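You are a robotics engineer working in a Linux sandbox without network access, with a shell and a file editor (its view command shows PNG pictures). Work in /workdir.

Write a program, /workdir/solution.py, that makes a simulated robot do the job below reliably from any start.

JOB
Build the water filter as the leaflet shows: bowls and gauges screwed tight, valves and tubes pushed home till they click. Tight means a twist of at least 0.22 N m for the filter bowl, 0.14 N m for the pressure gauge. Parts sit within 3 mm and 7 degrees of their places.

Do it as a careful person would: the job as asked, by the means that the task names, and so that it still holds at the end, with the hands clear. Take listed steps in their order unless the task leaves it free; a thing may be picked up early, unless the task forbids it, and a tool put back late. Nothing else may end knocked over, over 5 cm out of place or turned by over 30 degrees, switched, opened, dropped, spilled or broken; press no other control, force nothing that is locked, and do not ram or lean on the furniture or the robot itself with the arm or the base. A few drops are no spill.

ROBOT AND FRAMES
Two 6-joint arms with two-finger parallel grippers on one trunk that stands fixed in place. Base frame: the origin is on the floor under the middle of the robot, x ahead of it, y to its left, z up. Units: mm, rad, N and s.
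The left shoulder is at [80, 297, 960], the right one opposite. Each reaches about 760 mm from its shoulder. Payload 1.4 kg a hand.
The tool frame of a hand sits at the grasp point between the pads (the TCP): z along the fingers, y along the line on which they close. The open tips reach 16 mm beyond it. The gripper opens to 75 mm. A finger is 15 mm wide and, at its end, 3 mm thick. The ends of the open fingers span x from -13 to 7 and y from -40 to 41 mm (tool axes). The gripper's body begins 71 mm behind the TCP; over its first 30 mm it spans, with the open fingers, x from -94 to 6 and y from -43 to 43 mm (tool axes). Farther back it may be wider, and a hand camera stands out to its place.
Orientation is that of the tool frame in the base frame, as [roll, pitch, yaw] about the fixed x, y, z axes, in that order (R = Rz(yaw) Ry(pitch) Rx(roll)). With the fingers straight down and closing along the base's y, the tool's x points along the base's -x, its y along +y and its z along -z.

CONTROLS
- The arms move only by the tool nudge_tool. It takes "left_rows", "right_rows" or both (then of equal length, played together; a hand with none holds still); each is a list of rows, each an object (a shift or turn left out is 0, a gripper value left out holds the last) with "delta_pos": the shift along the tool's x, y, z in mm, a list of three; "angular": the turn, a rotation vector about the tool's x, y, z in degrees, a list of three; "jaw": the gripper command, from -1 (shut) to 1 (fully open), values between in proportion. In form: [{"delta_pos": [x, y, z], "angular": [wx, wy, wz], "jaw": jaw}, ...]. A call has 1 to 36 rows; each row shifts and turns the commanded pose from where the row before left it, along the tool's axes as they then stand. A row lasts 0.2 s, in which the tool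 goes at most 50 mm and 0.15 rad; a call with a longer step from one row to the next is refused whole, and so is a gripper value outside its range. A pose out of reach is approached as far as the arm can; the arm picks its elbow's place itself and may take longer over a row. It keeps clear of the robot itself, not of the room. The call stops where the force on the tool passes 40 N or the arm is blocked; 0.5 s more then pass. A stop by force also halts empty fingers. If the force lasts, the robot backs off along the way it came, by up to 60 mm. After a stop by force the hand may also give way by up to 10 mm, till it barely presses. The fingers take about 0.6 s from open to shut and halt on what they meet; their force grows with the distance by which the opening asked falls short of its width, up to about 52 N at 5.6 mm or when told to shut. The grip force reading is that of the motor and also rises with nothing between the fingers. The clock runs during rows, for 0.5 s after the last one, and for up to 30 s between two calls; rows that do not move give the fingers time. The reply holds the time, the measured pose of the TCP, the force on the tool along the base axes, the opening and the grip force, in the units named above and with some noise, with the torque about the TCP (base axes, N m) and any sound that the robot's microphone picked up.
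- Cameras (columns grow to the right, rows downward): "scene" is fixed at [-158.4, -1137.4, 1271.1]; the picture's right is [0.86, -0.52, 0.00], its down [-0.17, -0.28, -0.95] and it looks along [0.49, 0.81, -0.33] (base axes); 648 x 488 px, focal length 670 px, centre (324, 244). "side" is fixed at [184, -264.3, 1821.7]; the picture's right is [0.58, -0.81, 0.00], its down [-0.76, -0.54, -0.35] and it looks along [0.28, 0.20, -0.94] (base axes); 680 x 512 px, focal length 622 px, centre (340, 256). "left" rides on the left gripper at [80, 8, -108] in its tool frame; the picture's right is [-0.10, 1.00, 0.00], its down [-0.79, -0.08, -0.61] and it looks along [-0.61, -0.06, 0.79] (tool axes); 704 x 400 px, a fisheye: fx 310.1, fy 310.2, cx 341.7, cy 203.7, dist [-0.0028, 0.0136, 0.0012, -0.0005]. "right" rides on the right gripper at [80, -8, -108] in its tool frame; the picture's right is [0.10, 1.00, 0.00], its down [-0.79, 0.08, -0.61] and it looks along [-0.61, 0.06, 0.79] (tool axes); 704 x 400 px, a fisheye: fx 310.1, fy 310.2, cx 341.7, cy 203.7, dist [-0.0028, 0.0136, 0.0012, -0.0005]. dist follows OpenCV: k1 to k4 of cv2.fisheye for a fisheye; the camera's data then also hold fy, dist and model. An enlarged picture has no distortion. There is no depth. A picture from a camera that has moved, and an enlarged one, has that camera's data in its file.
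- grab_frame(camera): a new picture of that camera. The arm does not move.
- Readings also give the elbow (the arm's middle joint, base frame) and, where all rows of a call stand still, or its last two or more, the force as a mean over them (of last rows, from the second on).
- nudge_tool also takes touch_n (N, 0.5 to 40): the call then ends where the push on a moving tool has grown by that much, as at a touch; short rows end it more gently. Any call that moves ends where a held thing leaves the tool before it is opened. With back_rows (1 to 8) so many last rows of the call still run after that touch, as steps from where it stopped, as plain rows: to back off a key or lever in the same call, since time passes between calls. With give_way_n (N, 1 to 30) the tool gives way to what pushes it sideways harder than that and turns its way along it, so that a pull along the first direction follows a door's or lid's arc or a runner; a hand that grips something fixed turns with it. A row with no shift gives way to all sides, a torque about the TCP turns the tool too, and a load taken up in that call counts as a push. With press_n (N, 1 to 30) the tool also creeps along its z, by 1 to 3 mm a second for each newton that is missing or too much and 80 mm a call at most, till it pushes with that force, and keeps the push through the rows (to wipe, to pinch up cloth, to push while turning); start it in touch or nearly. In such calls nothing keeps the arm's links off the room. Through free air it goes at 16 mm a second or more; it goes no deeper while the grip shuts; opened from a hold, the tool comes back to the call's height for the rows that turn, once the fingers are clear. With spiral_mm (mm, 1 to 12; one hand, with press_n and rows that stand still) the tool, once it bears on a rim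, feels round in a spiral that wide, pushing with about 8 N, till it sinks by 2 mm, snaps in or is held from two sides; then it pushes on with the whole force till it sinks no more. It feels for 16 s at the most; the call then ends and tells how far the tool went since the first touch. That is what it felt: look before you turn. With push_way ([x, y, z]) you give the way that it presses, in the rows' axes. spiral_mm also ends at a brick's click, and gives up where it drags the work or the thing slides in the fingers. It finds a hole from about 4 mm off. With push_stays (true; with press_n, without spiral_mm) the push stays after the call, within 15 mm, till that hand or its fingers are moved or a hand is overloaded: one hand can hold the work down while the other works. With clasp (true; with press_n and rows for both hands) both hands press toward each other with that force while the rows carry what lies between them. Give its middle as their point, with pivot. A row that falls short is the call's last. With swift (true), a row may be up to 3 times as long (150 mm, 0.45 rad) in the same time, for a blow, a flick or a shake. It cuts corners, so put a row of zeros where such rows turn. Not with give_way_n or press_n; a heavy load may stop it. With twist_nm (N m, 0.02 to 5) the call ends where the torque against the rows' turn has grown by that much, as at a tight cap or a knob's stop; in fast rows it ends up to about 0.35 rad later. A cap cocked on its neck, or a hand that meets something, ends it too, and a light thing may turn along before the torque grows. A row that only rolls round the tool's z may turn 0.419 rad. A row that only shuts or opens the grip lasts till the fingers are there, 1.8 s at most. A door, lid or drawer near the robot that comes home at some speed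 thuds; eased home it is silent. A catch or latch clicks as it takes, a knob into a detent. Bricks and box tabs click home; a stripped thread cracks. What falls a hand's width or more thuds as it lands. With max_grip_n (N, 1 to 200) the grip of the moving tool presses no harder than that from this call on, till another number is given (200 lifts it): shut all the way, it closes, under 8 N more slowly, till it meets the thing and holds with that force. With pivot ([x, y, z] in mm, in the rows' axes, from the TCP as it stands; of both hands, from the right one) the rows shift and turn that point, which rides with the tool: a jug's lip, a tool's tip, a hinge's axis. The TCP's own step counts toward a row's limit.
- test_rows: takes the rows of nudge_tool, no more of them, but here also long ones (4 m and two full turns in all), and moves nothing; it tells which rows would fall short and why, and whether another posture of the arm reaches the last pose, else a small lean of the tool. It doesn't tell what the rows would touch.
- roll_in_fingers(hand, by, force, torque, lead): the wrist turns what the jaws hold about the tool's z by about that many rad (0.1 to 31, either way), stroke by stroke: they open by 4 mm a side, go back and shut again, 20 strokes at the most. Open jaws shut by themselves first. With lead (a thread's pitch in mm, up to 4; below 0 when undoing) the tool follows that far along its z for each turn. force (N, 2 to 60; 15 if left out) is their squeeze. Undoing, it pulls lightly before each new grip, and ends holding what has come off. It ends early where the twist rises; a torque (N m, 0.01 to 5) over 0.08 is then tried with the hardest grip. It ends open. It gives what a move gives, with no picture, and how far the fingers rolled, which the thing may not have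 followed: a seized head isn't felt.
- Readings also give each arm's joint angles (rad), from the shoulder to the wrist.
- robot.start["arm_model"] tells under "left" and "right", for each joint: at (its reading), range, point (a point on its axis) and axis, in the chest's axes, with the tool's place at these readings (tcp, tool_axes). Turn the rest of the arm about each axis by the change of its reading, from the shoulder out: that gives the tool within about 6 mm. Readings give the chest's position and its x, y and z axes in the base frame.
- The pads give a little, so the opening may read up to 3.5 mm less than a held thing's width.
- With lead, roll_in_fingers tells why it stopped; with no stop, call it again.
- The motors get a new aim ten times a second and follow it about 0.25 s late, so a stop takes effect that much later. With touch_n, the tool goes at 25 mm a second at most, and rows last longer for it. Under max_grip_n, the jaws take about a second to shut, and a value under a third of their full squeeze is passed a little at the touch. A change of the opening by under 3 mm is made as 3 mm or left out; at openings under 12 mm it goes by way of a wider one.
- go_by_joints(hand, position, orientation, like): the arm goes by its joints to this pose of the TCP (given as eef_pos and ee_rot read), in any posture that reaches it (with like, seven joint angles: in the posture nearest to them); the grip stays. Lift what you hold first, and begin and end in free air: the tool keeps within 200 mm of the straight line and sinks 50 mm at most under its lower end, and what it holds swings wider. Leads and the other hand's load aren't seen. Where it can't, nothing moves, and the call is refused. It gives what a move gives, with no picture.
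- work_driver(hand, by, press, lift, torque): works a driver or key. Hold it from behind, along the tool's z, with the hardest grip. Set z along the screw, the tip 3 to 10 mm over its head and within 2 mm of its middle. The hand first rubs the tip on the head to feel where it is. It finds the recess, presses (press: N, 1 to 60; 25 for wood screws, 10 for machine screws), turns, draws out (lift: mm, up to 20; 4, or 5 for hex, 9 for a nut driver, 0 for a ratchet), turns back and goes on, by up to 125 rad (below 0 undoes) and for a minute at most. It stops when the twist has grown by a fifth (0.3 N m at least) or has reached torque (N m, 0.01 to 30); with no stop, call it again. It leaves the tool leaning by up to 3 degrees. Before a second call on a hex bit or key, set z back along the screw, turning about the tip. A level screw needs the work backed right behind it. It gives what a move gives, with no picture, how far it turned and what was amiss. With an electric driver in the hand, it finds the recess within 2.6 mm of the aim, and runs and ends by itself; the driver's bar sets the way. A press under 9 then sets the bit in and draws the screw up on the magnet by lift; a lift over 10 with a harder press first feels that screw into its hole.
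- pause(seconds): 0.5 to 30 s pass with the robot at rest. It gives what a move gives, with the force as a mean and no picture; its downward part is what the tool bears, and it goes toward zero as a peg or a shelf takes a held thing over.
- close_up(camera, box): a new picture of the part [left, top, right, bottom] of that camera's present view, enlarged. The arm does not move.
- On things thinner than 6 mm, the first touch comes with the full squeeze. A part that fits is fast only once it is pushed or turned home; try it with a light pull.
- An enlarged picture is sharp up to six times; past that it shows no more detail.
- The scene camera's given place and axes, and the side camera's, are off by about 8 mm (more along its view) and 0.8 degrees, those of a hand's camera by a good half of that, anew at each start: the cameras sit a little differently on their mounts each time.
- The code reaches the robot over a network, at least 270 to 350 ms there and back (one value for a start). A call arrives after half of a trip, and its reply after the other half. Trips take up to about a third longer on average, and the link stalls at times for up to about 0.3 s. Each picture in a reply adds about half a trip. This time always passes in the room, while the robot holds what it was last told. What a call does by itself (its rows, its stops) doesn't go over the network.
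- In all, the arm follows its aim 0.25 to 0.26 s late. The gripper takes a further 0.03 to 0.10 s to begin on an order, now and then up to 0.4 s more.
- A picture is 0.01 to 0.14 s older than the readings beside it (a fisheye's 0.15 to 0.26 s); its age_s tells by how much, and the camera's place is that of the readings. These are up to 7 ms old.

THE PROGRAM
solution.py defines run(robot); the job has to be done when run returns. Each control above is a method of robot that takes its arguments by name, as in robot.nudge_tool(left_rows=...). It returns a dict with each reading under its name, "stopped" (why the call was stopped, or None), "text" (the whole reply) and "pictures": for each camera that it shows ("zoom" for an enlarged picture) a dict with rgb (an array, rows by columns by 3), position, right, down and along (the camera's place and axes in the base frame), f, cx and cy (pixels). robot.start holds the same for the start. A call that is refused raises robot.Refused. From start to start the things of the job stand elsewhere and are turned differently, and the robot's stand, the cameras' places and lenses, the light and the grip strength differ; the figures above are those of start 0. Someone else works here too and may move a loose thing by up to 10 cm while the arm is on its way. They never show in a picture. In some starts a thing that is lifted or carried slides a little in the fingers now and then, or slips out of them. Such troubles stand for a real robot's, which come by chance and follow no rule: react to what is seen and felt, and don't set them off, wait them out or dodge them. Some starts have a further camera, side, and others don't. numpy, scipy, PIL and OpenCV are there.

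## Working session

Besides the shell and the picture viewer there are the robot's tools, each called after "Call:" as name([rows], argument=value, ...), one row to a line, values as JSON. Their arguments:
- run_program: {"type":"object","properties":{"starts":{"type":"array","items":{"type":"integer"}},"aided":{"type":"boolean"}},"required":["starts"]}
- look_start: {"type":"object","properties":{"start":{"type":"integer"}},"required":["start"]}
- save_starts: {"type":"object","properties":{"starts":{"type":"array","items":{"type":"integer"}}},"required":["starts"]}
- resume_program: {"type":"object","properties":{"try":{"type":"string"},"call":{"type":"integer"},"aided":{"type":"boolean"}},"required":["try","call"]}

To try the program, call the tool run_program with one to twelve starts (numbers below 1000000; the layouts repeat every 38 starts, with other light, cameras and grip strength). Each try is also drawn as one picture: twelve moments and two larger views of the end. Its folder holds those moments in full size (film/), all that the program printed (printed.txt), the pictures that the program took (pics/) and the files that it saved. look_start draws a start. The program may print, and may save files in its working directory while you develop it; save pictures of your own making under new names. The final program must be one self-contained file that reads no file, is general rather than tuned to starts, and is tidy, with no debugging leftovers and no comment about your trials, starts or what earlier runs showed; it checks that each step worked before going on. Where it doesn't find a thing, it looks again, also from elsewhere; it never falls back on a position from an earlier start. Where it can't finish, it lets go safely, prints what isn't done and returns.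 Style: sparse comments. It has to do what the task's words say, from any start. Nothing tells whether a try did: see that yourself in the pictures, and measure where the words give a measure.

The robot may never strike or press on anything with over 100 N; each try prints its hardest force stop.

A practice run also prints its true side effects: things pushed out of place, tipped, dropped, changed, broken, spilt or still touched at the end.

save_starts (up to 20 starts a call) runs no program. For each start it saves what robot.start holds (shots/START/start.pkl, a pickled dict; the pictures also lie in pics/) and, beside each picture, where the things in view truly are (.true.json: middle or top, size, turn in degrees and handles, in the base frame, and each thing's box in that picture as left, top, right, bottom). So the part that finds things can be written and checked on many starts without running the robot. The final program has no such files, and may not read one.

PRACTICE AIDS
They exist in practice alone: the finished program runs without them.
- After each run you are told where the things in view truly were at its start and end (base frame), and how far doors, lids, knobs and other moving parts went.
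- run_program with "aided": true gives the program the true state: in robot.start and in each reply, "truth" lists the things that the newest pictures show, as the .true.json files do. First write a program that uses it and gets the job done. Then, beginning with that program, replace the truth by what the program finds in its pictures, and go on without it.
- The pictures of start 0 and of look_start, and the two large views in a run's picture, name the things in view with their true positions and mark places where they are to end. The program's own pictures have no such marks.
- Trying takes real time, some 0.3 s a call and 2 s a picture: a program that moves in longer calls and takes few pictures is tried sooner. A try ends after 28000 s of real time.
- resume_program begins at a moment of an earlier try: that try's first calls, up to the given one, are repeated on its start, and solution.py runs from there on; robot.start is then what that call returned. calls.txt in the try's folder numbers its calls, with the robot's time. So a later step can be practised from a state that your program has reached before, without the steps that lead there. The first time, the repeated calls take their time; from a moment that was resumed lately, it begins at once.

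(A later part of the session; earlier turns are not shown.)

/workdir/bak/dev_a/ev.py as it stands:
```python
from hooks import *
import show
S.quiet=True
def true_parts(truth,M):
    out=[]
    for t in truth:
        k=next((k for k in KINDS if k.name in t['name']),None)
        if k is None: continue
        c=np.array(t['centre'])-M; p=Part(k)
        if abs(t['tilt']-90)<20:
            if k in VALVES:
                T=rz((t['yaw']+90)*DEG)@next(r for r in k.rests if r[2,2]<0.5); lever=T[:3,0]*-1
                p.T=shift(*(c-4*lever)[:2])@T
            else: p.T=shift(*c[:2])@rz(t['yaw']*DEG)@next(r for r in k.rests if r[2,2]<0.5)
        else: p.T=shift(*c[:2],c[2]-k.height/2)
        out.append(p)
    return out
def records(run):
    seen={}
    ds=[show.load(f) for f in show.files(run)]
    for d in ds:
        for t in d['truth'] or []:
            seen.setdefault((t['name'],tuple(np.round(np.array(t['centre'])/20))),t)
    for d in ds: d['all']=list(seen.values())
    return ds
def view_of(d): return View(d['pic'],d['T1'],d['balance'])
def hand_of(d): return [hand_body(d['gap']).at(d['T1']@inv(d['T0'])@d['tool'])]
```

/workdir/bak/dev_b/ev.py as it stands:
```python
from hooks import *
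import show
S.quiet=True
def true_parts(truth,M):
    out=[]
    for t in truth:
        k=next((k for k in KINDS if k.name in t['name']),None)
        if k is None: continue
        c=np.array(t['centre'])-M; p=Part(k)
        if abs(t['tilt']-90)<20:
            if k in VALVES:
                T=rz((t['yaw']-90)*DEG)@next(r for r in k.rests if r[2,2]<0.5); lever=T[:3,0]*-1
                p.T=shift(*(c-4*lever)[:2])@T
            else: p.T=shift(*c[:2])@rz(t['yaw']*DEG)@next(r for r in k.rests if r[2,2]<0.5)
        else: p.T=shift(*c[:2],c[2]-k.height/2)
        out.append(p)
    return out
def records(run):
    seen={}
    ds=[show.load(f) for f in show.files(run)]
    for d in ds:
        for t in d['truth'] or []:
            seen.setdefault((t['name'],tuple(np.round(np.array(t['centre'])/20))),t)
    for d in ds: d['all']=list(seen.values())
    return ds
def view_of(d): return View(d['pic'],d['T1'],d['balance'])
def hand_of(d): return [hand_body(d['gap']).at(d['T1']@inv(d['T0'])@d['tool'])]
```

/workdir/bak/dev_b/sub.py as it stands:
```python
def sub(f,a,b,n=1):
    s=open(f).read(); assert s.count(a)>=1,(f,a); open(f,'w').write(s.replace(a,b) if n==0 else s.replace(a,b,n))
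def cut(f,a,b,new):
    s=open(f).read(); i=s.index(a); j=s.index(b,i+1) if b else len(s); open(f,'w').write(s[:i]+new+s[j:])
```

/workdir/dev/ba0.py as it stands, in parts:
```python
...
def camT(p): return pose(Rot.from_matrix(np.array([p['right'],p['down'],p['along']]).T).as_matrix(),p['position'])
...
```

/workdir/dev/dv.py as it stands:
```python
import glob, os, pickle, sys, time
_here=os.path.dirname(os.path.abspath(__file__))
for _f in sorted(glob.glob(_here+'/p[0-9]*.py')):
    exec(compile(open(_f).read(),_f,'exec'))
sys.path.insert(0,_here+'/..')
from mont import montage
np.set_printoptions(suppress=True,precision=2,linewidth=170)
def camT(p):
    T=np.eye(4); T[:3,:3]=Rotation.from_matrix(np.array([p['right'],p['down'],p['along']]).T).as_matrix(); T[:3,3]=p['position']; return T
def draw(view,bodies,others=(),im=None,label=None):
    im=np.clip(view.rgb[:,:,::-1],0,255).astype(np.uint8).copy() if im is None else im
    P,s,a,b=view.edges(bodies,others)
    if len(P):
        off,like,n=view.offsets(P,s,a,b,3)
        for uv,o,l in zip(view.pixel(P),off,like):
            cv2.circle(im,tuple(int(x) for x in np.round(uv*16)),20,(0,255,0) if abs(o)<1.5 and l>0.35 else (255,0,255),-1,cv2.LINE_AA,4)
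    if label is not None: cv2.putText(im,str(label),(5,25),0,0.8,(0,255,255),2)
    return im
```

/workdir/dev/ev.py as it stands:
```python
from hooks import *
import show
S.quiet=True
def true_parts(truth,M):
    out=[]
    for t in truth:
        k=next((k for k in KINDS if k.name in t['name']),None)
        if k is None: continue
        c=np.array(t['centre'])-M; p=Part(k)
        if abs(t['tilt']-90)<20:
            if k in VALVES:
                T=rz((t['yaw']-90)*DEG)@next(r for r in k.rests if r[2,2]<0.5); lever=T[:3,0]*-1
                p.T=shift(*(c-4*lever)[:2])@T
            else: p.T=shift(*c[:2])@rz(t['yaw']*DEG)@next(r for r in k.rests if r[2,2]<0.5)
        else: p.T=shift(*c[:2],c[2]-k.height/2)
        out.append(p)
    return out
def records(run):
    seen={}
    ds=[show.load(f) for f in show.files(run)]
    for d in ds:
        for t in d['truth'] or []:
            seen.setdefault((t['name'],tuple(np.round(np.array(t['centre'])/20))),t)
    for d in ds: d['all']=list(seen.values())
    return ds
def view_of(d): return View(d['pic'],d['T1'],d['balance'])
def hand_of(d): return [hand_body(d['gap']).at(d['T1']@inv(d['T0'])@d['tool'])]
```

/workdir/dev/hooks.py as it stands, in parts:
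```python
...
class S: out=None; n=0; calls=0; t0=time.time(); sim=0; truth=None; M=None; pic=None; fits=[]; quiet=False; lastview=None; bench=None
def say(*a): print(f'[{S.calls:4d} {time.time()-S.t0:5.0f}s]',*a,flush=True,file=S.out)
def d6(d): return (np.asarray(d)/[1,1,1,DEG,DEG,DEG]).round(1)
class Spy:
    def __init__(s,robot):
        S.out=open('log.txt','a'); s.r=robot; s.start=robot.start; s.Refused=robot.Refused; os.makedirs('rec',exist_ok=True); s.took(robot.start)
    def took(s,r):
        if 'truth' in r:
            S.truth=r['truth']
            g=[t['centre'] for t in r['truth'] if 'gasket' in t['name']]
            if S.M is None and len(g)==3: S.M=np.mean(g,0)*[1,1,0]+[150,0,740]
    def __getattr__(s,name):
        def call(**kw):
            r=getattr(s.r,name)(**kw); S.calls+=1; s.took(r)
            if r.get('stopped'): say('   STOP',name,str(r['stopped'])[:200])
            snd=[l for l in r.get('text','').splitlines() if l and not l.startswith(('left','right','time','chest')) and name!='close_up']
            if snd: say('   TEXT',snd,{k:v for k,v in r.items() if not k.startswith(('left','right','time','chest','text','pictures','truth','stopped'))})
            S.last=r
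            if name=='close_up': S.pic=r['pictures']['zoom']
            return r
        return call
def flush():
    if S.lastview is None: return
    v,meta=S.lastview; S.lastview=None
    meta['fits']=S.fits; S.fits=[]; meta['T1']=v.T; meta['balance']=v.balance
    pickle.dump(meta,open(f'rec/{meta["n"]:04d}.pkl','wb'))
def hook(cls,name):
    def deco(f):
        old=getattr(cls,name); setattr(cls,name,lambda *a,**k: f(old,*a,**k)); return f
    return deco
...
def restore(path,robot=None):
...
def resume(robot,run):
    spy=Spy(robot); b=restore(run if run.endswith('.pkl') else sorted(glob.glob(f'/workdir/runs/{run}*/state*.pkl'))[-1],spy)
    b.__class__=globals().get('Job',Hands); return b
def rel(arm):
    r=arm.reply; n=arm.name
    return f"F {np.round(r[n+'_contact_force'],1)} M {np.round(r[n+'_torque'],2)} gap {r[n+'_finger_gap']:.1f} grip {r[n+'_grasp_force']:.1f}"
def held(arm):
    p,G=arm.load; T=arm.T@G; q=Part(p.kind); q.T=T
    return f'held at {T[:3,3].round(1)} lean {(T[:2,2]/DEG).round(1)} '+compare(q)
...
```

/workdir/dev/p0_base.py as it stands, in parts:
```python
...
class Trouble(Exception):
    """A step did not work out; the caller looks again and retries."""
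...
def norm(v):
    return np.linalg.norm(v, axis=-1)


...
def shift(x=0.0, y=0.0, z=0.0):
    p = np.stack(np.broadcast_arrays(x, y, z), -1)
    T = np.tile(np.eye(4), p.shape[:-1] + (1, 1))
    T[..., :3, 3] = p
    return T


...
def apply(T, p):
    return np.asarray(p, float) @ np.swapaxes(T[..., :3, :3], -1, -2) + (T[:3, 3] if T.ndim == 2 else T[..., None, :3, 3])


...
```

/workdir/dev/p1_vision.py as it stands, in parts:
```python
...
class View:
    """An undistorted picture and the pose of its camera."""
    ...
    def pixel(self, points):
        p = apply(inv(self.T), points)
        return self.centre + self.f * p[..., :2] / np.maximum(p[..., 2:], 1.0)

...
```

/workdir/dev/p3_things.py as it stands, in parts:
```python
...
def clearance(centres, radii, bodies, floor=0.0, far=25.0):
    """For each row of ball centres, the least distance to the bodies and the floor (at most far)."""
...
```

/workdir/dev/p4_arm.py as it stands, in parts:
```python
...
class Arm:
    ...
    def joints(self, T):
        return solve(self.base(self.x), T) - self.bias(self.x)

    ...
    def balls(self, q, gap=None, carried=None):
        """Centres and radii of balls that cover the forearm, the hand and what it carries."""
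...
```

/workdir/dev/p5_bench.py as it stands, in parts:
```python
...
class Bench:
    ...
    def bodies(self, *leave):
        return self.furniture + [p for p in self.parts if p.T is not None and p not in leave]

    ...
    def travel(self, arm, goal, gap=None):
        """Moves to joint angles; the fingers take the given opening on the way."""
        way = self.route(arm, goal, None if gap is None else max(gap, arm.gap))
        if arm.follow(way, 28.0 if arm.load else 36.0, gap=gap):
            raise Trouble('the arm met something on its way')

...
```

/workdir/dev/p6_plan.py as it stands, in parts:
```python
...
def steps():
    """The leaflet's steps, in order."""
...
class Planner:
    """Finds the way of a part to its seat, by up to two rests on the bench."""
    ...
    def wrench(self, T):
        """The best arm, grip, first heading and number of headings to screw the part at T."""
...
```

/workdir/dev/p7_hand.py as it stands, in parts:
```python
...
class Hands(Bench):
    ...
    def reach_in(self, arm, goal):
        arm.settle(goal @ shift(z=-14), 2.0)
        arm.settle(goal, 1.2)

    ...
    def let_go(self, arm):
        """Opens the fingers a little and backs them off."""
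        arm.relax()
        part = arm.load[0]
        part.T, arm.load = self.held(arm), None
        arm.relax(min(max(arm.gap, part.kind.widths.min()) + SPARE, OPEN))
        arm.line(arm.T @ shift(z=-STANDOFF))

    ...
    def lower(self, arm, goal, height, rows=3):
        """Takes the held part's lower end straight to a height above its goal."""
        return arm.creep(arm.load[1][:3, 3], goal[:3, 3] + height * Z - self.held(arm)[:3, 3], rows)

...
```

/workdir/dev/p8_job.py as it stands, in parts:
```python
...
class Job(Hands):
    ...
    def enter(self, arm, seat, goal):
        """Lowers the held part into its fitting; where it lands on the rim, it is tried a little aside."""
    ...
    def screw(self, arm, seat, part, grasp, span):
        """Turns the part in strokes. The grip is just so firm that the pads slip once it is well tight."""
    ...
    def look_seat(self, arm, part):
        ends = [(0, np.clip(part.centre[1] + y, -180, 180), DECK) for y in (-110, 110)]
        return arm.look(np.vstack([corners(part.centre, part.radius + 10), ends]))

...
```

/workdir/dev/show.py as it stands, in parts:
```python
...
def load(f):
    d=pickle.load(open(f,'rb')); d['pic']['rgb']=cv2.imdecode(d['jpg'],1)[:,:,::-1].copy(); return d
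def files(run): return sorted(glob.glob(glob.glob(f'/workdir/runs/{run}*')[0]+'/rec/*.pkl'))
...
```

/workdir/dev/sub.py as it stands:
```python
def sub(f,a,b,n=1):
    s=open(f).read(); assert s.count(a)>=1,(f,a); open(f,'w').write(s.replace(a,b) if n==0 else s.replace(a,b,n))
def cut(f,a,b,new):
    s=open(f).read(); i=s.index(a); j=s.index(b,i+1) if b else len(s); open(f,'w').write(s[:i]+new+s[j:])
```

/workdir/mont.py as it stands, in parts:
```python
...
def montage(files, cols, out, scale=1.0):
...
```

View /workdir/runs/040_start40/film.png

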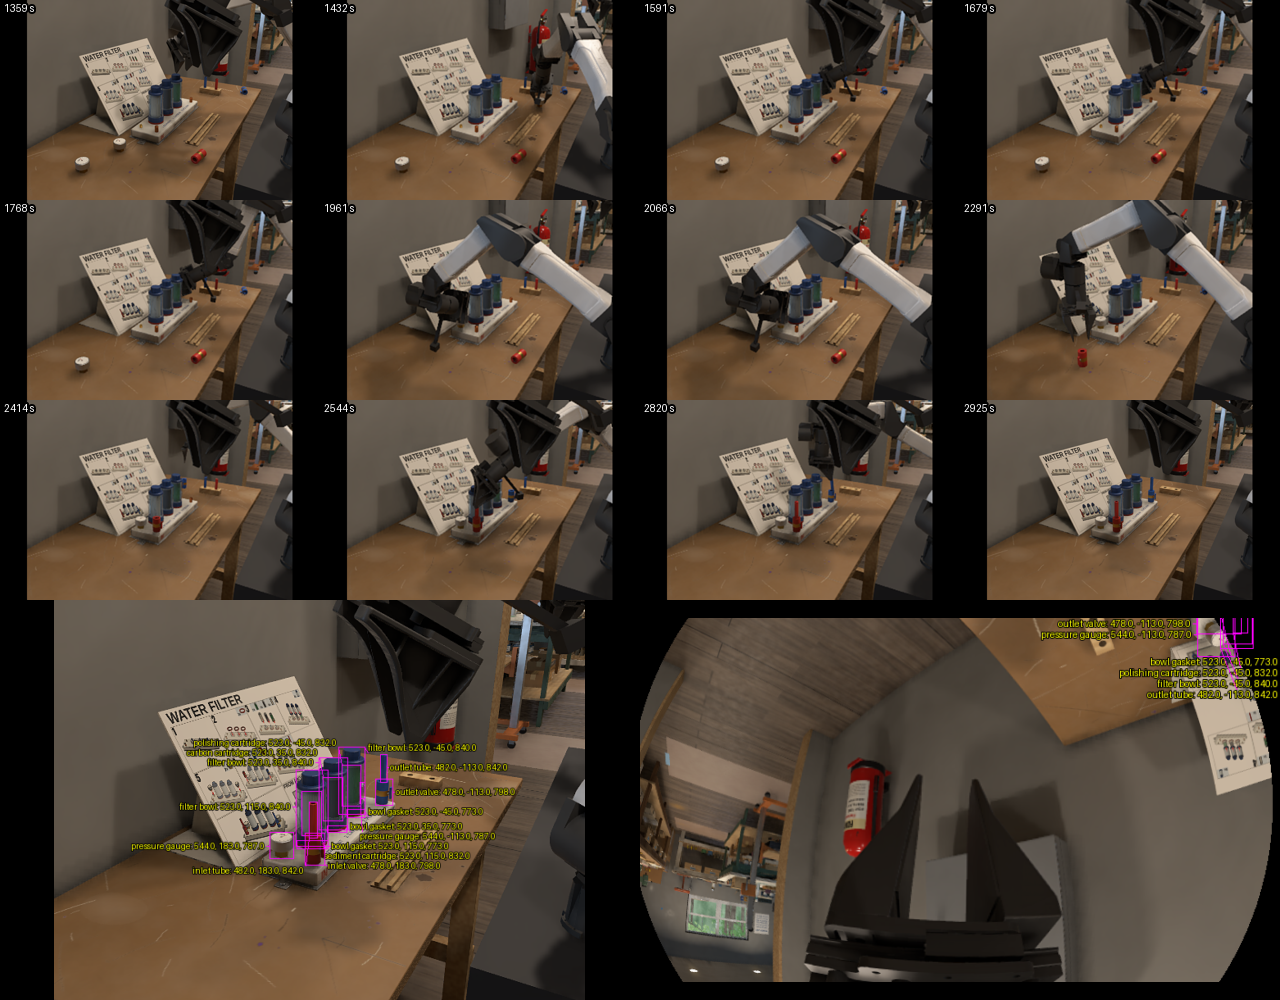

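```bash
cd /workdir/dev; cat > yaws.py <<'E'
from ev import *
for run in sys.argv[2:]:
  last={}
  for f in show.files(run):
    d=pickle.load(open(f,'rb'))
    for t in d['truth'] or []:
        c=np.array(t['centre'])-d['M']
        if any(k in t['name'] for k in sys.argv[1].split(',')) and abs(c[0])<60 and abs(c[1])<170 and t['foot_top_z'][0]>765:
            key=t['name'],round(c[1]/70); v=(t['yaw'],t['foot_top_z'][0]-740,t['tilt'])
            if last.get(key)!=v: print(run,d['n'],key,v); last[key]=v
E
python3 yaws.py "filter bowl" 040; sed -n '/plan outlet tube/,/TROUBLE/p' ../runs/040_start40/log.txt | cut -c1-150 | grep -v hover | head -42
```

```text
040 743 ('filter bowl', 1) (103.0, 36.0, 0)
040 743 ('filter bowl', -1) (163.0, 36.0, 0)
040 743 ('filter bowl', 0) (148.0, 36.0, 0)
040 967 ('filter bowl', -1) (174.0, 36.0, 0)
[1339   907s] plan outlet tube at [ -15. -366.   41.] c2.8 right h62 t10 0>30 seat 0.2s
[1339   907s]    route 3 0.1s
[1342   912s]    see outlet tube False 
[1346   915s]    see outlet tube True (array([ -14.6, -366.2,   40.9]), 'err [ 2.4 -1.2 -0.1] yaw 112/-90.0 tilt 0.1/0')
[1347   917s]    see outlet tube True (array([ -14.5, -366.2,   40.8]), 'err [ 2.5 -1.2 -0.2] yaw 137/-90.0 tilt 0.2/0')
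[1354   922s]    grip F [3.3 0.4 0.9] M [0.02 0.01 0.04] gap 11.2 grip 57.2
[1356   925s]    see_held True held at [ -17.5 -365.2   30.9] lean [ 0.9 -0. ] err [ 3.1 -0.2 -0.6] yaw -0/-90.0 tilt 0.9/1
[1356   925s]    route 3 0.1s
[1360   932s]    see_held True held at [ -18.5 -137.2   90.4] lean [-12.1  -8.1] err [7.5 4.5 0.7] yaw -146/-60.0 tilt 14.8/1
[1367   941s]    see_held True held at [ -41.2 -153.3   89. ] lean [0.6 1.5] err [ 3.2  1.6 -0.5] yaw 70/-59.0 tilt 1.6/10
[1371   946s]    see_held True held at [ -33.8 -148.4   87.4] lean [ 0.2 -0.4] err [ 3.3  2.4 -0.1] yaw -65/-60.0 tilt 0.5/9
[1382   957s]    lower to 9.0 got [-1.  -1.1 17.8] F [-4.  -1.9 10.8] M [0.01 0.   0.  ] gap 11.2 grip 56.9
[1385   961s]    see_held True held at [ -33.3 -149.5   81.7] lean [ 0.8 -0. ] err [ 4.2  2.5 -0.8] yaw -2/-60.0 tilt 0.8/10
[1391   968s]    see_held True held at [ -32.8 -148.8   86.8] lean [0.  0.1] err [3.2 2.3 0.3] yaw 89/-60.0 tilt 0.1/9
[1394   971s]    see_held True held at [ -32.8 -148.7   87.5] lean [0.1 0.1] err [3.3 2.3 0. ] yaw 29/-60.0 tilt 0.1/9
[1395   973s]    see_held True held at [ -32.8 -148.7   87.5] lean [0.1 0.1] err [3.3 1.3 0. ] yaw 35/-60.0 tilt 0.2/9
[1406   983s]    lower to 9.0 got [-0.7  0.2 18.3] F [ 3.8  1.9 13.6] M [ 0.11  0.07 -0.02] gap 11.2 grip 57.2
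[1409   987s]    see_held True held at [ -32.9 -147.4   81.7] lean [0.4 0.3] err [ 3.4  1.8 -0.8] yaw 34/-60.0 tilt 0.5/10
[1413   992s]    see_held True held at [ -33.6 -147.7   83.5] lean [0.4 0.1] err [3.6 1.3 0. ] yaw 17/-60.0 tilt 0.4/9
[1417   996s]    see_held True held at [ -33.9 -148.3   85. ] lean [0.3 0.2] err [3.3 1.9 0.5] yaw 36/-60.0 tilt 0.4/9
[1425  1005s]    see_held True held at [ -33.2 -148.3   88.2] lean [-0.1 -0. ] err [ 3.7  1.7 -0.3] yaw -159/-60.0 tilt 0.1/9
[1436  1016s]    lower to 9.0 got [-1.8 -0.8 17.9] F [-0.8 -2.1  9.5] M [0.1  0.05 0.02] gap 11.2 grip 56.6
[1439  1020s]    see_held True held at [ -33.  -148.1   81.9] lean [0.1 0.2] err [ 4.   2.  -0.6] yaw 76/-60.0 tilt 0.2/9
[1447  1029s]    see_held True held at [ -34.6 -148.9   85.3] lean [0.3 0.4] err [ 3.6  1.4 -0.2] yaw 55/-60.0 tilt 0.4/9
[1448  1030s]    lower to 9.0 got [-2.  -1.  18.3] F [-5.4 -1.2  7.1] M [ 0.06 -0.01 -0.05] gap 11.2 grip 57.3
[1451  1033s]    see_held True held at [ -36.1 -149.5   81.6] lean [1.1 0.7] err [ 3.6  2.  -0.9] yaw 32/-60.0 tilt 1.2/10
[1456  1040s]    see_held True held at [ -32.7 -147.5   84.6] lean [0.  0.1] err [3.4 1.5 0.1] yaw 54/-60.0 tilt 0.1/9
[1467  1051s]    lower to 9.0 got [-0.9  0.  17.1] F [-3.  -3.  11.6] M [ 0.05 -0.02  0.02] gap 11.2 grip 57.0
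[1470  1054s]    see_held True held at [ -33.4 -147.    81.7] lean [0.  0.4] err [ 3.6  2.2 -0.8] yaw 84/-59.0 tilt 0.4/9
[1475  1061s]    see_held True held at [ -32.5 -147.    84.7] lean [-0.  -0.2] err [3.5 1.9 0.2] yaw -95/-60.0 tilt 0.2/9
[1479  1066s]    see_held True held at [ -32.2 -147.8   88. ] lean [-0.3 -0.2] err [ 3.6  2.  -0.5] yaw -143/-60.0 tilt 0.4/8
[1490  1077s]    lower to 9.0 got [-0.7 -1.1 17.3] F [ 3.1  1.3 13.9] M [ 0.05  0.04 -0.05] gap 11.2 grip 57.0
[1493  1081s]    see_held True held at [ -33.7 -151.    82. ] lean [0.4 0.4] err [ 3.6  2.3 -0.5] yaw 49/-60.0 tilt 0.6/9
[1496  1084s]    see_held True held at [ -32.4 -149.7   89.6] lean [-0.1  0.2] err [3.6 2.4 0.1] yaw 110/-60.0 tilt 0.2/9
[1507  1095s]    lower to 9.0 got [-2.2 -0.7 16.7] F [-6.2 -1.8 10.5] M [ 0.1   0.06 -0.02] gap 11.2 grip 56.4
[1510  1098s]    see_held True held at [ -31.1 -146.    82.6] lean [0.  0.4] err [ 3.9  2.3 -0.9] yaw 88/-59.0 tilt 0.4/9
[1514  1103s]    see_held True held at [ -33.6 -147.1   85.5] lean [0.2 0.5] err [3.5 2.3 0. ] yaw 67/-59.0 tilt 0.5/9
[1518  1107s]    lower to 9.0 got [ 1.   0.7 17.5] F [-6.6 -2.6  4.5] M [ 0.07 -0.01 -0.03] gap 11.2 grip 57.0
[1521  1110s]    see_held False held at [ -33.9 -148.7   81.5] lean [0.7 0.7] err [ 3.5  1.7 -1. ] yaw 46/-59.0 tilt 1.0/9
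[1526  1116s]    see_held True held at [ -33.4 -148.6   88.8] lean [0.1 0.3] err [ 3.7  1.6 -0.7] yaw 68/-59.0 tilt 0.4/9
[1537  1126s]    lower to 9.0 got [-1.4  0.1 17.2] F [-5.6 -2.1 10.6] M [ 0.07  0.   -0.05] gap 11.2 grip 56.8
[1540  1129s]    see_held True held at [ -35.7 -147.2   81.5] lean [0.9 0.8] err [ 3.9  2.3 -1. ] yaw 40/-59.0 tilt 1.2/10
```

```bash
cd /workdir/dev; python3 show.py 040 3 0.6 1356 1360 1367 1385 1616 825; ls ../runs/040_start40/*.pkl | xargs -n1 basename | tr '\n' ' '; sed -n '/entered gauge 17/,/check gauge/p' ../runs/040_start40/log.txt | grep -E "twist|see|lower" | cut -c1-120; cat > /tmp/t.py <<'E'
import sys; sys.path.insert(0,'/workdir/dev')
from ev import *
b=restore(sorted(glob.glob('/workdir/runs/040_start40/state0970.pkl'))[0]); 
seat=b.steps[3][1]; p=seat.part; p.fitted=False; p.T=shift(z=5)@seat.T
P=Planner(b,p); arm,grip,h,span=P.wrench(p.T); print(arm.name,GAUGE.tilts[grip]/DEG,h*15,span)
for a in np.arange(0,span*15+1,7.5):
  for z in (5,0):
    T=shift(z=z)@seat.T@rz(-a*DEG)@GAUGE.grasps[grip,h]
    for gap in (40,56):
        c,r=arm.balls(arm.joints(T),gap); g=np.array([q.gap(c)-r for q in b.bodies(p)]); i,j=np.unravel_index(g.argmin(),g.shape)
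        print(a,z,gap,g.min().round(1),getattr(getattr(b.bodies(p)[i],'kind',None),'name','-'),apply(inv(T),c[j]).round(),end=' | ')
  print()
E
python3 /tmp/t.py
```

```text
state0747.pkl state0749.pkl state0784.pkl state0800.pkl state0970.pkl state0998.pkl state1141.pkl state1171.pkl state1192.pkl state1220.pkl state1249.pkl state1266.pkl state1285.pkl state1301.pkl state1339.pkl state1357.pkl state1585.pkl state1596.pkl state1617.pkl state1636.pkl [ 818    96s]    lower to 4.0 got [ 0.6 -0.1  4.1] F [4.5 0.4 2. ] M [-0.09 -0.12  0.06] gap 38.8 grip 57.0
[ 832   112s]    twist 0.09 F [2.4 0.3 1.3] M [-0.08 -0.07  0.09] gap 39.1 grip 16.6
[ 838   123s]    twist 0.01 F [11.9  3.7  0.3] M [-0.14  0.02  0.01] gap 39.1 grip 16.1
[ 846   134s]    twist 0.05 F [7.3 2.4 0.5] M [-0.05 -0.01  0.05] gap 39.1 grip 16.7
[ 853   145s]    twist 0.08 F [8.2 2.4 0.6] M [-0.08 -0.11  0.08] gap 39.1 grip 16.6
[ 860   158s]    twist 0.06 F [10.7  4.4 -0.4] M [-0.16 -0.07  0.06] gap 38.8 grip 16.3
[ 867   171s]    twist 0.08 F [ 7.2  2.8 -0.4] M [-0.11  0.06  0.08] gap 38.8 grip 16.7
[ 874   182s]    twist 0.08 F [11.2  5.2  0.1] M [-0.2   0.05  0.08] gap 38.8 grip 16.2
[ 881   195s]    twist 0.07 F [11.8  3.1  0.1] M [-0.13  0.02  0.07] gap 38.8 grip 16.2
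[ 889   209s]    twist 0.09 F [9.5 2.5 0. ] M [-0.18 -0.1   0.09] gap 38.8 grip 16.8
[ 896   222s]    twist 0.05 F [13.2  4.7 -0.8] M [-0.17  0.05  0.05] gap 38.8 grip 17.2
[ 902   234s]    twist 0.06 F [12.5  4.4 -2.3] M [-0.12 -0.06  0.06] gap 38.8 grip 16.4
[ 910   248s]    twist 0.07 F [7.5 3.  0.7] M [-0.17 -0.12  0.07] gap 38.8 grip 16.9
[ 916   261s]    twist 0.12 F [1.6 0.5 2.4] M [-0.13 -0.02  0.12] gap 38.8 grip 16.8
[ 923   274s]    twist 0.10 F [7.  2.8 0.3] M [-0.21 -0.05  0.1 ] gap 38.8 grip 16.4
[ 933   289s]    twist 0.08 F [12.1  4.1 -2.6] M [-0.19  0.03  0.08] gap 38.8 grip 16.1
[ 940   303s]    twist 0.32 F [6.2 2.6 1. ] M [-0.23 -0.04  0.32] gap 39.1 grip 17.1
[ 947   315s]    twist 0.11 F [ 7.7  2.8 -0.6] M [-0.11  0.12  0.11] gap 39.1 grip 17.7
[ 954   327s]    twist 0.22 F [1.7 0.1 0.6] M [ 0.02 -0.12  0.22] gap 39.1 grip 16.9
[ 963   341s]    twist 0.23 F [ 0.1 -0.9 -1.2] M [-0.02 -0.09  0.23] gap 39.1 grip 16.4
right 59.99999999999999 90 5
0.0 5 40 18.3 - [ 6. 23. 16.] | 0.0 5 56 18.1 - [ 6. 31. 16.] | 0.0 0 40 13.3 - [ 6. 23. 16.] | 0.0 0 56 13.1 - [ 6. 31. 16.] | 
7.5 5 40 18.3 - [  6. -23.  16.] | 7.5 5 56 18.1 - [  6. -31.  16.] | 7.5 0 40 13.3 - [ 6. 23. 16.] | 7.5 0 56 13.1 - [ 6. 31. 16.] | 
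15.0 5 40 18.3 - [  6. -23.  16.] | 15.0 5 56 18.1 - [  6. -31.  16.] | 15.0 0 40 13.3 - [  6. -23.  16.] | 15.0 0 56 13.1 - [  6. -31.  16.] | 
22.5 5 40 18.3 - [ 6. 23. 16.] | 22.5 5 56 18.1 - [ 6. 31. 16.] | 22.5 0 40 13.3 - [ 6. 23. 16.] | 22.5 0 56 13.1 - [ 6. 31. 16.] | 
30.0 5 40 18.3 - [  7. -23.  16.] | 30.0 5 56 15.9 bowl [ 0. 30. 16.] | 30.0 0 40 13.3 - [ 6. 23. 16.] | 30.0 0 56 13.1 - [ 6. 31. 16.] | 
37.5 5 40 18.3 - [  7. -23.  16.] | 37.5 5 56 13.5 bowl [ 0. 30. 16.] | 37.5 0 40 13.3 - [ 7. 23. 16.] | 37.5 0 56 13.0 bowl [-6. 28. 16.] | 
45.0 5 40 18.3 - [ 6. 23. 16.] | 45.0 5 56 11.8 bowl [ 0. 30. 16.] | 45.0 0 40 13.3 - [ 6. 23. 16.] | 45.0 0 56 11.7 bowl [ 0. 30. 16.] | 
52.5 5 40 18.3 - [ 7. 23. 16.] | 52.5 5 56 11.1 bowl [ 0. 30. 16.] | 52.5 0 40 13.3 - [ 6. 23. 16.] | 52.5 0 56 10.9 bowl [ 0. 30. 16.] | 
60.0 5 40 15.5 bowl [-79.  39. -74.] | 60.0 5 56 11.3 bowl [ 0. 30. 16.] | 60.0 0 40 12.6 bowl [-79.  39. -74.] | 60.0 0 56 11.1 bowl [ 0. 30. 16.] | 
67.5 5 40 10.3 bowl [-79.  39. -74.] | 67.5 5 56 10.3 bowl [-79.  39. -74.] | 67.5 0 40 7.5 bowl [-79.  39. -74.] | 67.5 0 56 7.5 bowl [-79.  39. -74.] | 
75.0 5 40 3.4 bowl [-56.  39. -74.] | 75.0 5 56 3.4 bowl [-56.  39. -74.] | 75.0 0 40 3.1 bowl [-79.  39. -74.] | 75.0 0 56 3.1 bowl [-79.  39. -74.] | 
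```

View /tmp/m.png

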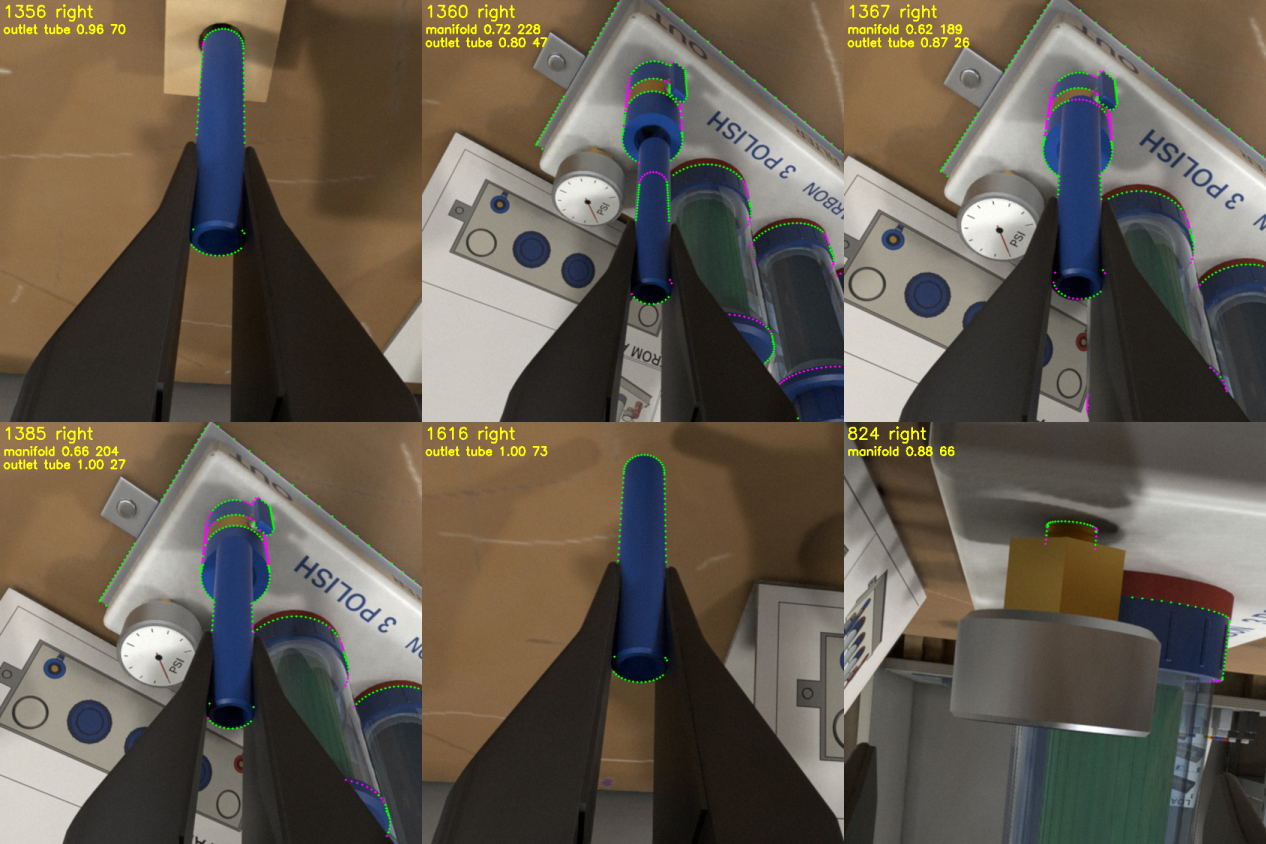

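```bash
cd /workdir/dev; python3 - <<'E'
from sub import *
sub('hooks.py',"""            if S.M is None and len(g)==3: S.M=np.mean(g,0)*[1,1,0]+[150,0,740]
""","""            if S.M is None and len(g)==3: S.M=np.mean(g,0)*[1,1,0]+[150,0,740]
            watch()
""")
sub('hooks.py',"class Spy:",'''S.known=[]; S.active=None
def watch():
    if S.M is None or S.bench is None: return
    p=S.active; here=None
    if p is not None:
        a=next((a for a in S.bench.arms if a.load and a.load[0] is p),None)
        here=apply(a.T@a.load[1] if a else p.T if p.T is not None else p.home,p.middle)
    for t in S.truth:
        c=np.array(t['centre'])-S.M
        old=min((k for k in S.known if k[0]==t['name']),key=lambda k:norm(k[1]-c),default=None)
        if old is not None and norm(old[1]-c)>30: old=None
        if here is not None and p.kind.name in t['name'] and norm(c-here)<35:
            S.known=[k for k in S.known if k is not old]; continue
        if old is None: S.known.append([t['name'],c,t['yaw'],t.get('tilt',0)]); continue
        dy=(t['yaw']-old[2]+180)%360-180
        if norm(old[1]-c)>1.9 or abs(dy)>1.5 or abs(t.get('tilt',0)-old[3])>2:
            say('   NUDGED',t['name'],old[1],'by',c-old[1],'yaw',dy,'tilt',t.get('tilt')); old[1:]=c,t['yaw'],t.get('tilt',0)
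class Spy:''')
open('hooks.py','a').write('''
@hook(Hands,'take')
def _(old,b,arm,part,*a):
    S.active=part; return old(b,arm,part,*a)
''')
E
cat > ../solution.py <<'E'
import sys
sys.path.insert(0,'/workdir/dev')
from hooks import *
def run(robot):
    b=resume(robot,'/workdir/runs/040_start40/state0800.pkl'); S.quiet=True
    arm=b.arms[1]; seat=b.steps[3][1]; S.active=part=arm.load[0]
    goal=seat.T@rz(np.arctan2(*b.held(arm)[1::-1,0]))
    old=Arm.play
    def play(a,*x,**k):
        r=old(a,*x,**k); T=a.T; say('play',len(x[0]),T[:3,3].round(1),'head %.0f'%(np.arctan2(T[1,2],T[0,2])/DEG),rel(a),'room %.1f'%clearance(*a.balls(a.q[None]),b.bodies(part),-10)[0]); return r
    Arm.play=play
    try:
        b.enter(arm,seat,goal); b.lower(arm,goal,4); b.let_go(arm); part.T=shift(z=5)@seat.T
        arm, grip, heading, span = Planner(b, part).wrench(part.T)
        grasp = part.kind.grasps[grip, heading]
        b.travel(arm, arm.joints(part.T @ grasp @ shift(z=-STANDOFF)), part.kind.widths[grip] + SPARE + 2)
        b.fix(arm, b.look_seat(arm, part), part.centre)
        b.reach_in(arm, part.T @ grasp)
        n=[0]; tw=Arm.twist
        def twist(a,*x):
            n[0]+=1
            if n[0]==5:
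                for cam in ('scene','side'):
                    try:
                        p=robot.start['pictures'].get(cam) or robot.grab_frame(camera=cam)['pictures'][cam]
                        uv=View(p,camT(p)).pixel(seat.T[None,:3,3]+S.M+[-30,20,70])[0]
                        robot.close_up(camera=cam,box=[int(uv[0]-70),int(uv[1]-70),int(uv[0]+70),int(uv[1]+70)])
                    except Exception as e: say(e)
                raise Trouble('enough')
            return tw(a,*x)
        Arm.twist=twist
        b.screw(arm, seat, part, grasp, span)
    except Trouble as t: say(t)
    finally: flush()
E
```

```text
(no output)
```

Call:
resume_program(try="040_start40", call=800, aided=true)

```text
start 40: the program ran to its end; ended at 1611 s after 78 calls; force stops 0; side effects: sink gauge1 is still touched; picture: runs/041_start40/film.png
truly, at the start (base frame, mm): bowl gasket middle [365.0, 123.0, 755.0], turned -90.0 degrees; sediment cartridge middle [658.0, 301.0, 782.0], turned 30.0 degrees; bowl gasket middle [365.0, 35.0, 755.0], turned -90.0 degrees; carbon cartridge middle [500.0, 386.0, 782.0], turned -176.0 degrees; bowl gasket middle [365.0, -53.0, 755.0], turned -90.0 degrees; polishing cartridge middle [377.0, 223.0, 782.0], turned -150.0 degrees; filter bowl middle [351.0, -217.0, 767.0], turned 61.0 degrees; filter bowl middle [393.0, -431.0, 767.0], turned -105.0 degrees; filter bowl middle [632.0, -299.0, 767.0], turned -82.0 degrees; pressure gauge middle [578.0, 433.0, 757.0], turned 112.0 degrees; inlet valve middle [316.0, 227.0, 751.0], turned -9.0 degrees; inlet tube middle [442.0, -330.0, 781.0], turned -90.0 degrees; pressure gauge middle [550.0, 298.0, 757.0], turned 110.0 degrees; outlet valve middle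 [328.0, -411.0, 751.0], turned 19.0 degrees; outlet tube middle [498.0, -330.0, 781.0], turned -90.0 degrees
truly, at the end (base frame, mm): bowl gasket middle [523.0, 115.0, 773.0], turned -119.0 degrees; sediment cartridge middle [523.0, 115.0, 832.0], turned 30.0 degrees; bowl gasket middle [523.0, 35.0, 773.0], turned -27.0 degrees; carbon cartridge middle [523.0, 35.0, 832.0], turned 154.0 degrees; bowl gasket middle [523.0, -45.0, 773.0], turned -119.0 degrees; polishing cartridge middle [523.0, -45.0, 832.0], turned 165.0 degrees; filter bowl middle [523.0, 115.0, 840.0], turned 103.0 degrees; filter bowl middle [523.0, -45.0, 840.0], turned 163.0 degrees; filter bowl middle [523.0, 35.0, 840.0], turned 148.0 degrees; pressure gauge middle [578.0, 433.0, 757.0], turned 112.0 degrees; inlet valve middle [316.0, 227.0, 751.0], turned -9.0 degrees; inlet tube middle [442.0, -330.0, 781.0], turned -90.0 degrees; pressure gauge middle [544.0, -113.0, 790.0], turned -151.0 degrees; outlet valve middle [328.0, -411.0, 751.0], turned 19.0 degrees; outlet tube middle [498.0, -330.0, 781.0], turned -90.0 degrees; leaflet middle [695.0, 18.0, 873.0], turned -92.0 degrees
```

```bash
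cd /workdir/dev; sed -n '/entered/,$p' ../runs/041_start40/log.txt | grep -v "   grip\|twist" | sed 's/  */ /g' | cut -c1-150 | tail -48; ls ../runs/041_start40/pics | tail -4
```

```text
[ 833 97s] entered gauge 33 calls
[ 834 98s] play 4 [ 29.3 -150.8 61.2] head 90 F [9. 1.1 0.1] M [-0.03 0.32 0.07] gap 38.8 grip 56.7 room 12.6
[ 834 98s] lower to 4.0 got [ 0.4 -0.3 3.7] F [9. 1.1 0.1] M [-0.03 0.32 0.07] gap 38.8 grip 56.7
[ 835 99s] play 2 [ 29.5 -150.7 61.2] head 90 F [ 4.9 0.3 -1.8] M [0.03 0.26 0.06] gap 38.8 grip 56.8 room 12.6
[ 836 101s] play 2 [ 29.9 -150.6 61.7] head 90 F [ 0.7 0.2 -0.5] M [-0.05 0. -0.06] gap 52.7 grip 0.0 room 12.7
[ 837 102s] play 8 [ 29.7 -175.5 99.9] head 92 F [ 0.5 0.5 -3. ] M [-0.05 -0.02 -0.04] gap 52.7 grip 0.1 room 25.0
[ 837 102s] route 3 0.1s
[ 838 103s] play 8 [ 30. -193.6 89.6] head 89 F [-4.4 1.1 1.6] M [-0.06 0.06 -0.02] gap 55.8 grip 0.1 room 25.0
[ 840 106s] play 7 [ 30. -165.8 70.2] head 90 F [-8.2 -0.1 2.2] M [0.08 0.03 0.02] gap 55.8 grip 0.0 room 10.4
[ 841 107s] play 2 [ 30.5 -164.1 70.1] head 90 F [ 0.5 -0.8 1.9] M [0.05 0. 0.05] gap 55.8 grip 0.1 room 12.0
[ 842 108s] play 5 [ 30. -151.7 63. ] head 90 F [-4.2 -1.1 1.7] M [0.07 0.02 0.07] gap 55.8 grip 0.0 room 19.1
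[ 843 109s] play 1 [ 29.7 -151.5 60.8] head 90 F [-8.7 -1.4 1.5] M [ 0.09 -0.11 -0.04] gap 39.1 grip 17.2 room 17.1
[ 844 110s] play 2 [ 29.8 -151.5 60.8] head 90 F [-8.2 -0.2 1. ] M [ 0.05 -0.07 -0.05] gap 39.1 grip 17.4 room 17.0
[ 845 114s] play 19 [ 24.3 -149.5 56.6] head 19 F [10. 4.1 0.3] M [-0.14 0.06 0.08] gap 39.1 grip 16.1 room 5.0
[ 846 115s] play 2 [ 25.1 -149.1 57.9] head 19 F [ 1.1 -2.1 0.2] M [ 0.15 -0.05 0.08] gap 39.1 grip 16.4 room 5.2
[ 847 116s] play 2 [ 25.6 -150.5 57.9] head 18 F [-5. -6.9 0.2] M [ 0.65 -0.44 0.42] gap 54.6 grip 0.1 room 5.5
[ 848 120s] play 20 [ 33.4 -148.1 63.6] head 90 F [-8.9 1. 0.8] M [-0.09 0. -0.05] gap 54.9 grip 0.1 room 19.0
[ 849 120s] play 3 [ 28.1 -149.1 62.2] head 91 F [-8.9 1. 2. ] M [-0.05 -0.04 -0.06] gap 54.9 grip 0.1 room 18.1
[ 850 121s] play 2 [ 28.9 -149.9 62. ] head 91 F [-8.9 1.1 1.3] M [-0.08 -0.01 -0.05] gap 54.9 grip 0.0 room 17.9
[ 851 122s] play 1 [ 28.9 -150.5 59.7] head 91 F [-2.6 1. 0.7] M [-0.06 0.02 0.06] gap 39.1 grip 17.2 room 16.0
[ 852 123s] play 2 [ 28.9 -150.5 59.7] head 91 F [-1.3 0.5 0.2] M [-0.08 0.03 -0.01] gap 39.1 grip 16.9 room 16.0
[ 853 127s] play 20 [ 23.5 -150.4 57.7] head 19 F [12. 3.6 -1.4] M [-0.08 -0.1 0.01] gap 39.1 grip 16.3 room 7.6
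[ 854 129s] play 2 [ 24.1 -149.9 58.5] head 20 F [ 8.1 2.4 -2.9] M [-0.06 -0.11 -0.03] gap 39.1 grip 17.1 room 7.8
[ 855 130s] play 2 [ 22.4 -151.3 58.2] head 19 F [ 4.3 0.4 -3.8] M [ 0.02 -0.08 -0.01] gap 54.9 grip 0.0 room 8.6
[ 856 133s] play 19 [ 30.5 -147.8 62.8] head 90 F [-8.5 1. 1.3] M [-0.08 -0.01 -0.02] gap 54.9 grip 0.0 room 18.5
[ 857 133s] play 2 [ 30.4 -149.7 62.4] head 90 F [-7. 1.6 2.3] M [-0.12 -0.04 -0.05] gap 54.9 grip 0.1 room 18.0
[ 858 134s] play 2 [ 29.6 -150.9 61.1] head 90 F [0.6 0.2 1.4] M [-0.06 -0.04 -0.06] gap 54.9 grip 0.0 room 17.0
[ 859 135s] play 1 [ 29.7 -150.8 59.8] head 91 F [ 4.7 -0.7 1.8] M [-0.13 0.07 -0.03] gap 39.1 grip 16.4 room 15.9
[ 860 136s] play 2 [ 29. -150. 59.6] head 91 F [8.9 0.3 0.6] M [-0.14 0.23 0.02] gap 39.1 grip 16.5 room 15.8
[ 861 140s] play 20 [ 23.6 -150.7 56.9] head 20 F [12.4 4.2 -0.8] M [-0.12 0.05 0.02] gap 39.1 grip 15.9 room 7.1
[ 862 141s] play 2 [ 23.8 -150.2 57.3] head 20 F [ 7.4 2.7 -0.5] M [ 0.02 0.03 -0.04] gap 39.1 grip 16.8 room 7.1
[ 863 142s] play 2 [ 22.3 -150.9 56.4] head 20 F [ 0.9 0.4 -2.9] M [ 0.04 -0.13 -0.04] gap 54.9 grip 0.2 room 7.3
[ 864 145s] play 19 [ 31.8 -151.3 62.6] head 90 F [-8.1 -0.2 1.7] M [-0.08 0. -0.06] gap 54.9 grip 0.1 room 18.1
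[ 865 146s] play 2 [ 29.3 -151.7 60.7] head 90 F [2.9 0.2 1. ] M [-0.08 -0.01 -0.04] gap 54.9 grip 0.1 room 16.4
[ 866 147s] play 1 [ 29.4 -151.7 60.4] head 90 F [-7.1 -0.6 1. ] M [-0.02 -0.04 0.01] gap 39.1 grip 16.8 room 16.3
[ 867 148s] play 2 [ 30. -151.7 60.8] head 90 F [-7.9 0.8 1. ] M [-0.06 -0.05 -0.04] gap 39.1 grip 16.3 room 16.7
[ 868 152s] play 20 [ 24.3 -150.9 57. ] head 20 F [ 5.2 1.4 -0.8] M [-0.19 -0.06 0.08] gap 39.1 grip 16.3 room 7.0
[ 869 153s] play 2 [ 24.6 -150.7 57.6] head 20 F [4.8 1. 1. ] M [-0.08 0.11 0. ] gap 39.1 grip 16.4 room 7.5
[ 870 154s] play 2 [ 24.3 -151.2 57.3] head 20 F [ 0.8 -0.1 0.6] M [-0.01 -0.02 -0.01] gap 54.9 grip 0.1 room 7.5
[ 871 157s] play 19 [ 30.3 -150.6 59.2] head 90 F [-4.8 0.7 1.1] M [-0.07 -0.02 -0.06] gap 54.9 grip 0.1 room 14.9
[ 872 158s] play 1 [ 28.9 -150.2 58. ] head 90 F [ 6.3 -0.7 0. ] M [-0.09 0.17 0.04] gap 39.4 grip 16.7 room 13.9
[ 873 159s] play 2 [ 28.9 -150.2 58. ] head 90 F [5.5 0.7 0.1] M [-0.05 0.13 0. ] gap 39.4 grip 16.2 room 13.9
[ 874 163s] play 19 [ 22.7 -151.4 55.1] head 20 F [ 7.1 2.3 -0.2] M [-0.05 -0.1 0.07] gap 38.8 grip 16.1 room 6.4
[ 874 167s] enough
945_side.json
945_side.png
946_zoom.json
946_zoom.png
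```

```bash
cd /workdir/dev; ls ../runs/041_start40/pics | tail -8 | tr '\n' ' '; python3 - <<'E'
from ev import *
import json
ims=[]
for f in sorted(glob.glob('/workdir/runs/041_start40/pics/*zoom.png'))[-2:]:
    im=cv2.imread(f); ims.append(np.clip((im/255.)**0.5*270,0,255).astype(np.uint8))
montage(ims,2,'/tmp/m.png',1.2)
E
```

```text
943_scene.json 943_scene.png 944_zoom.json 944_zoom.png 945_side.json 945_side.png 946_zoom.json 946_zoom.png 
```

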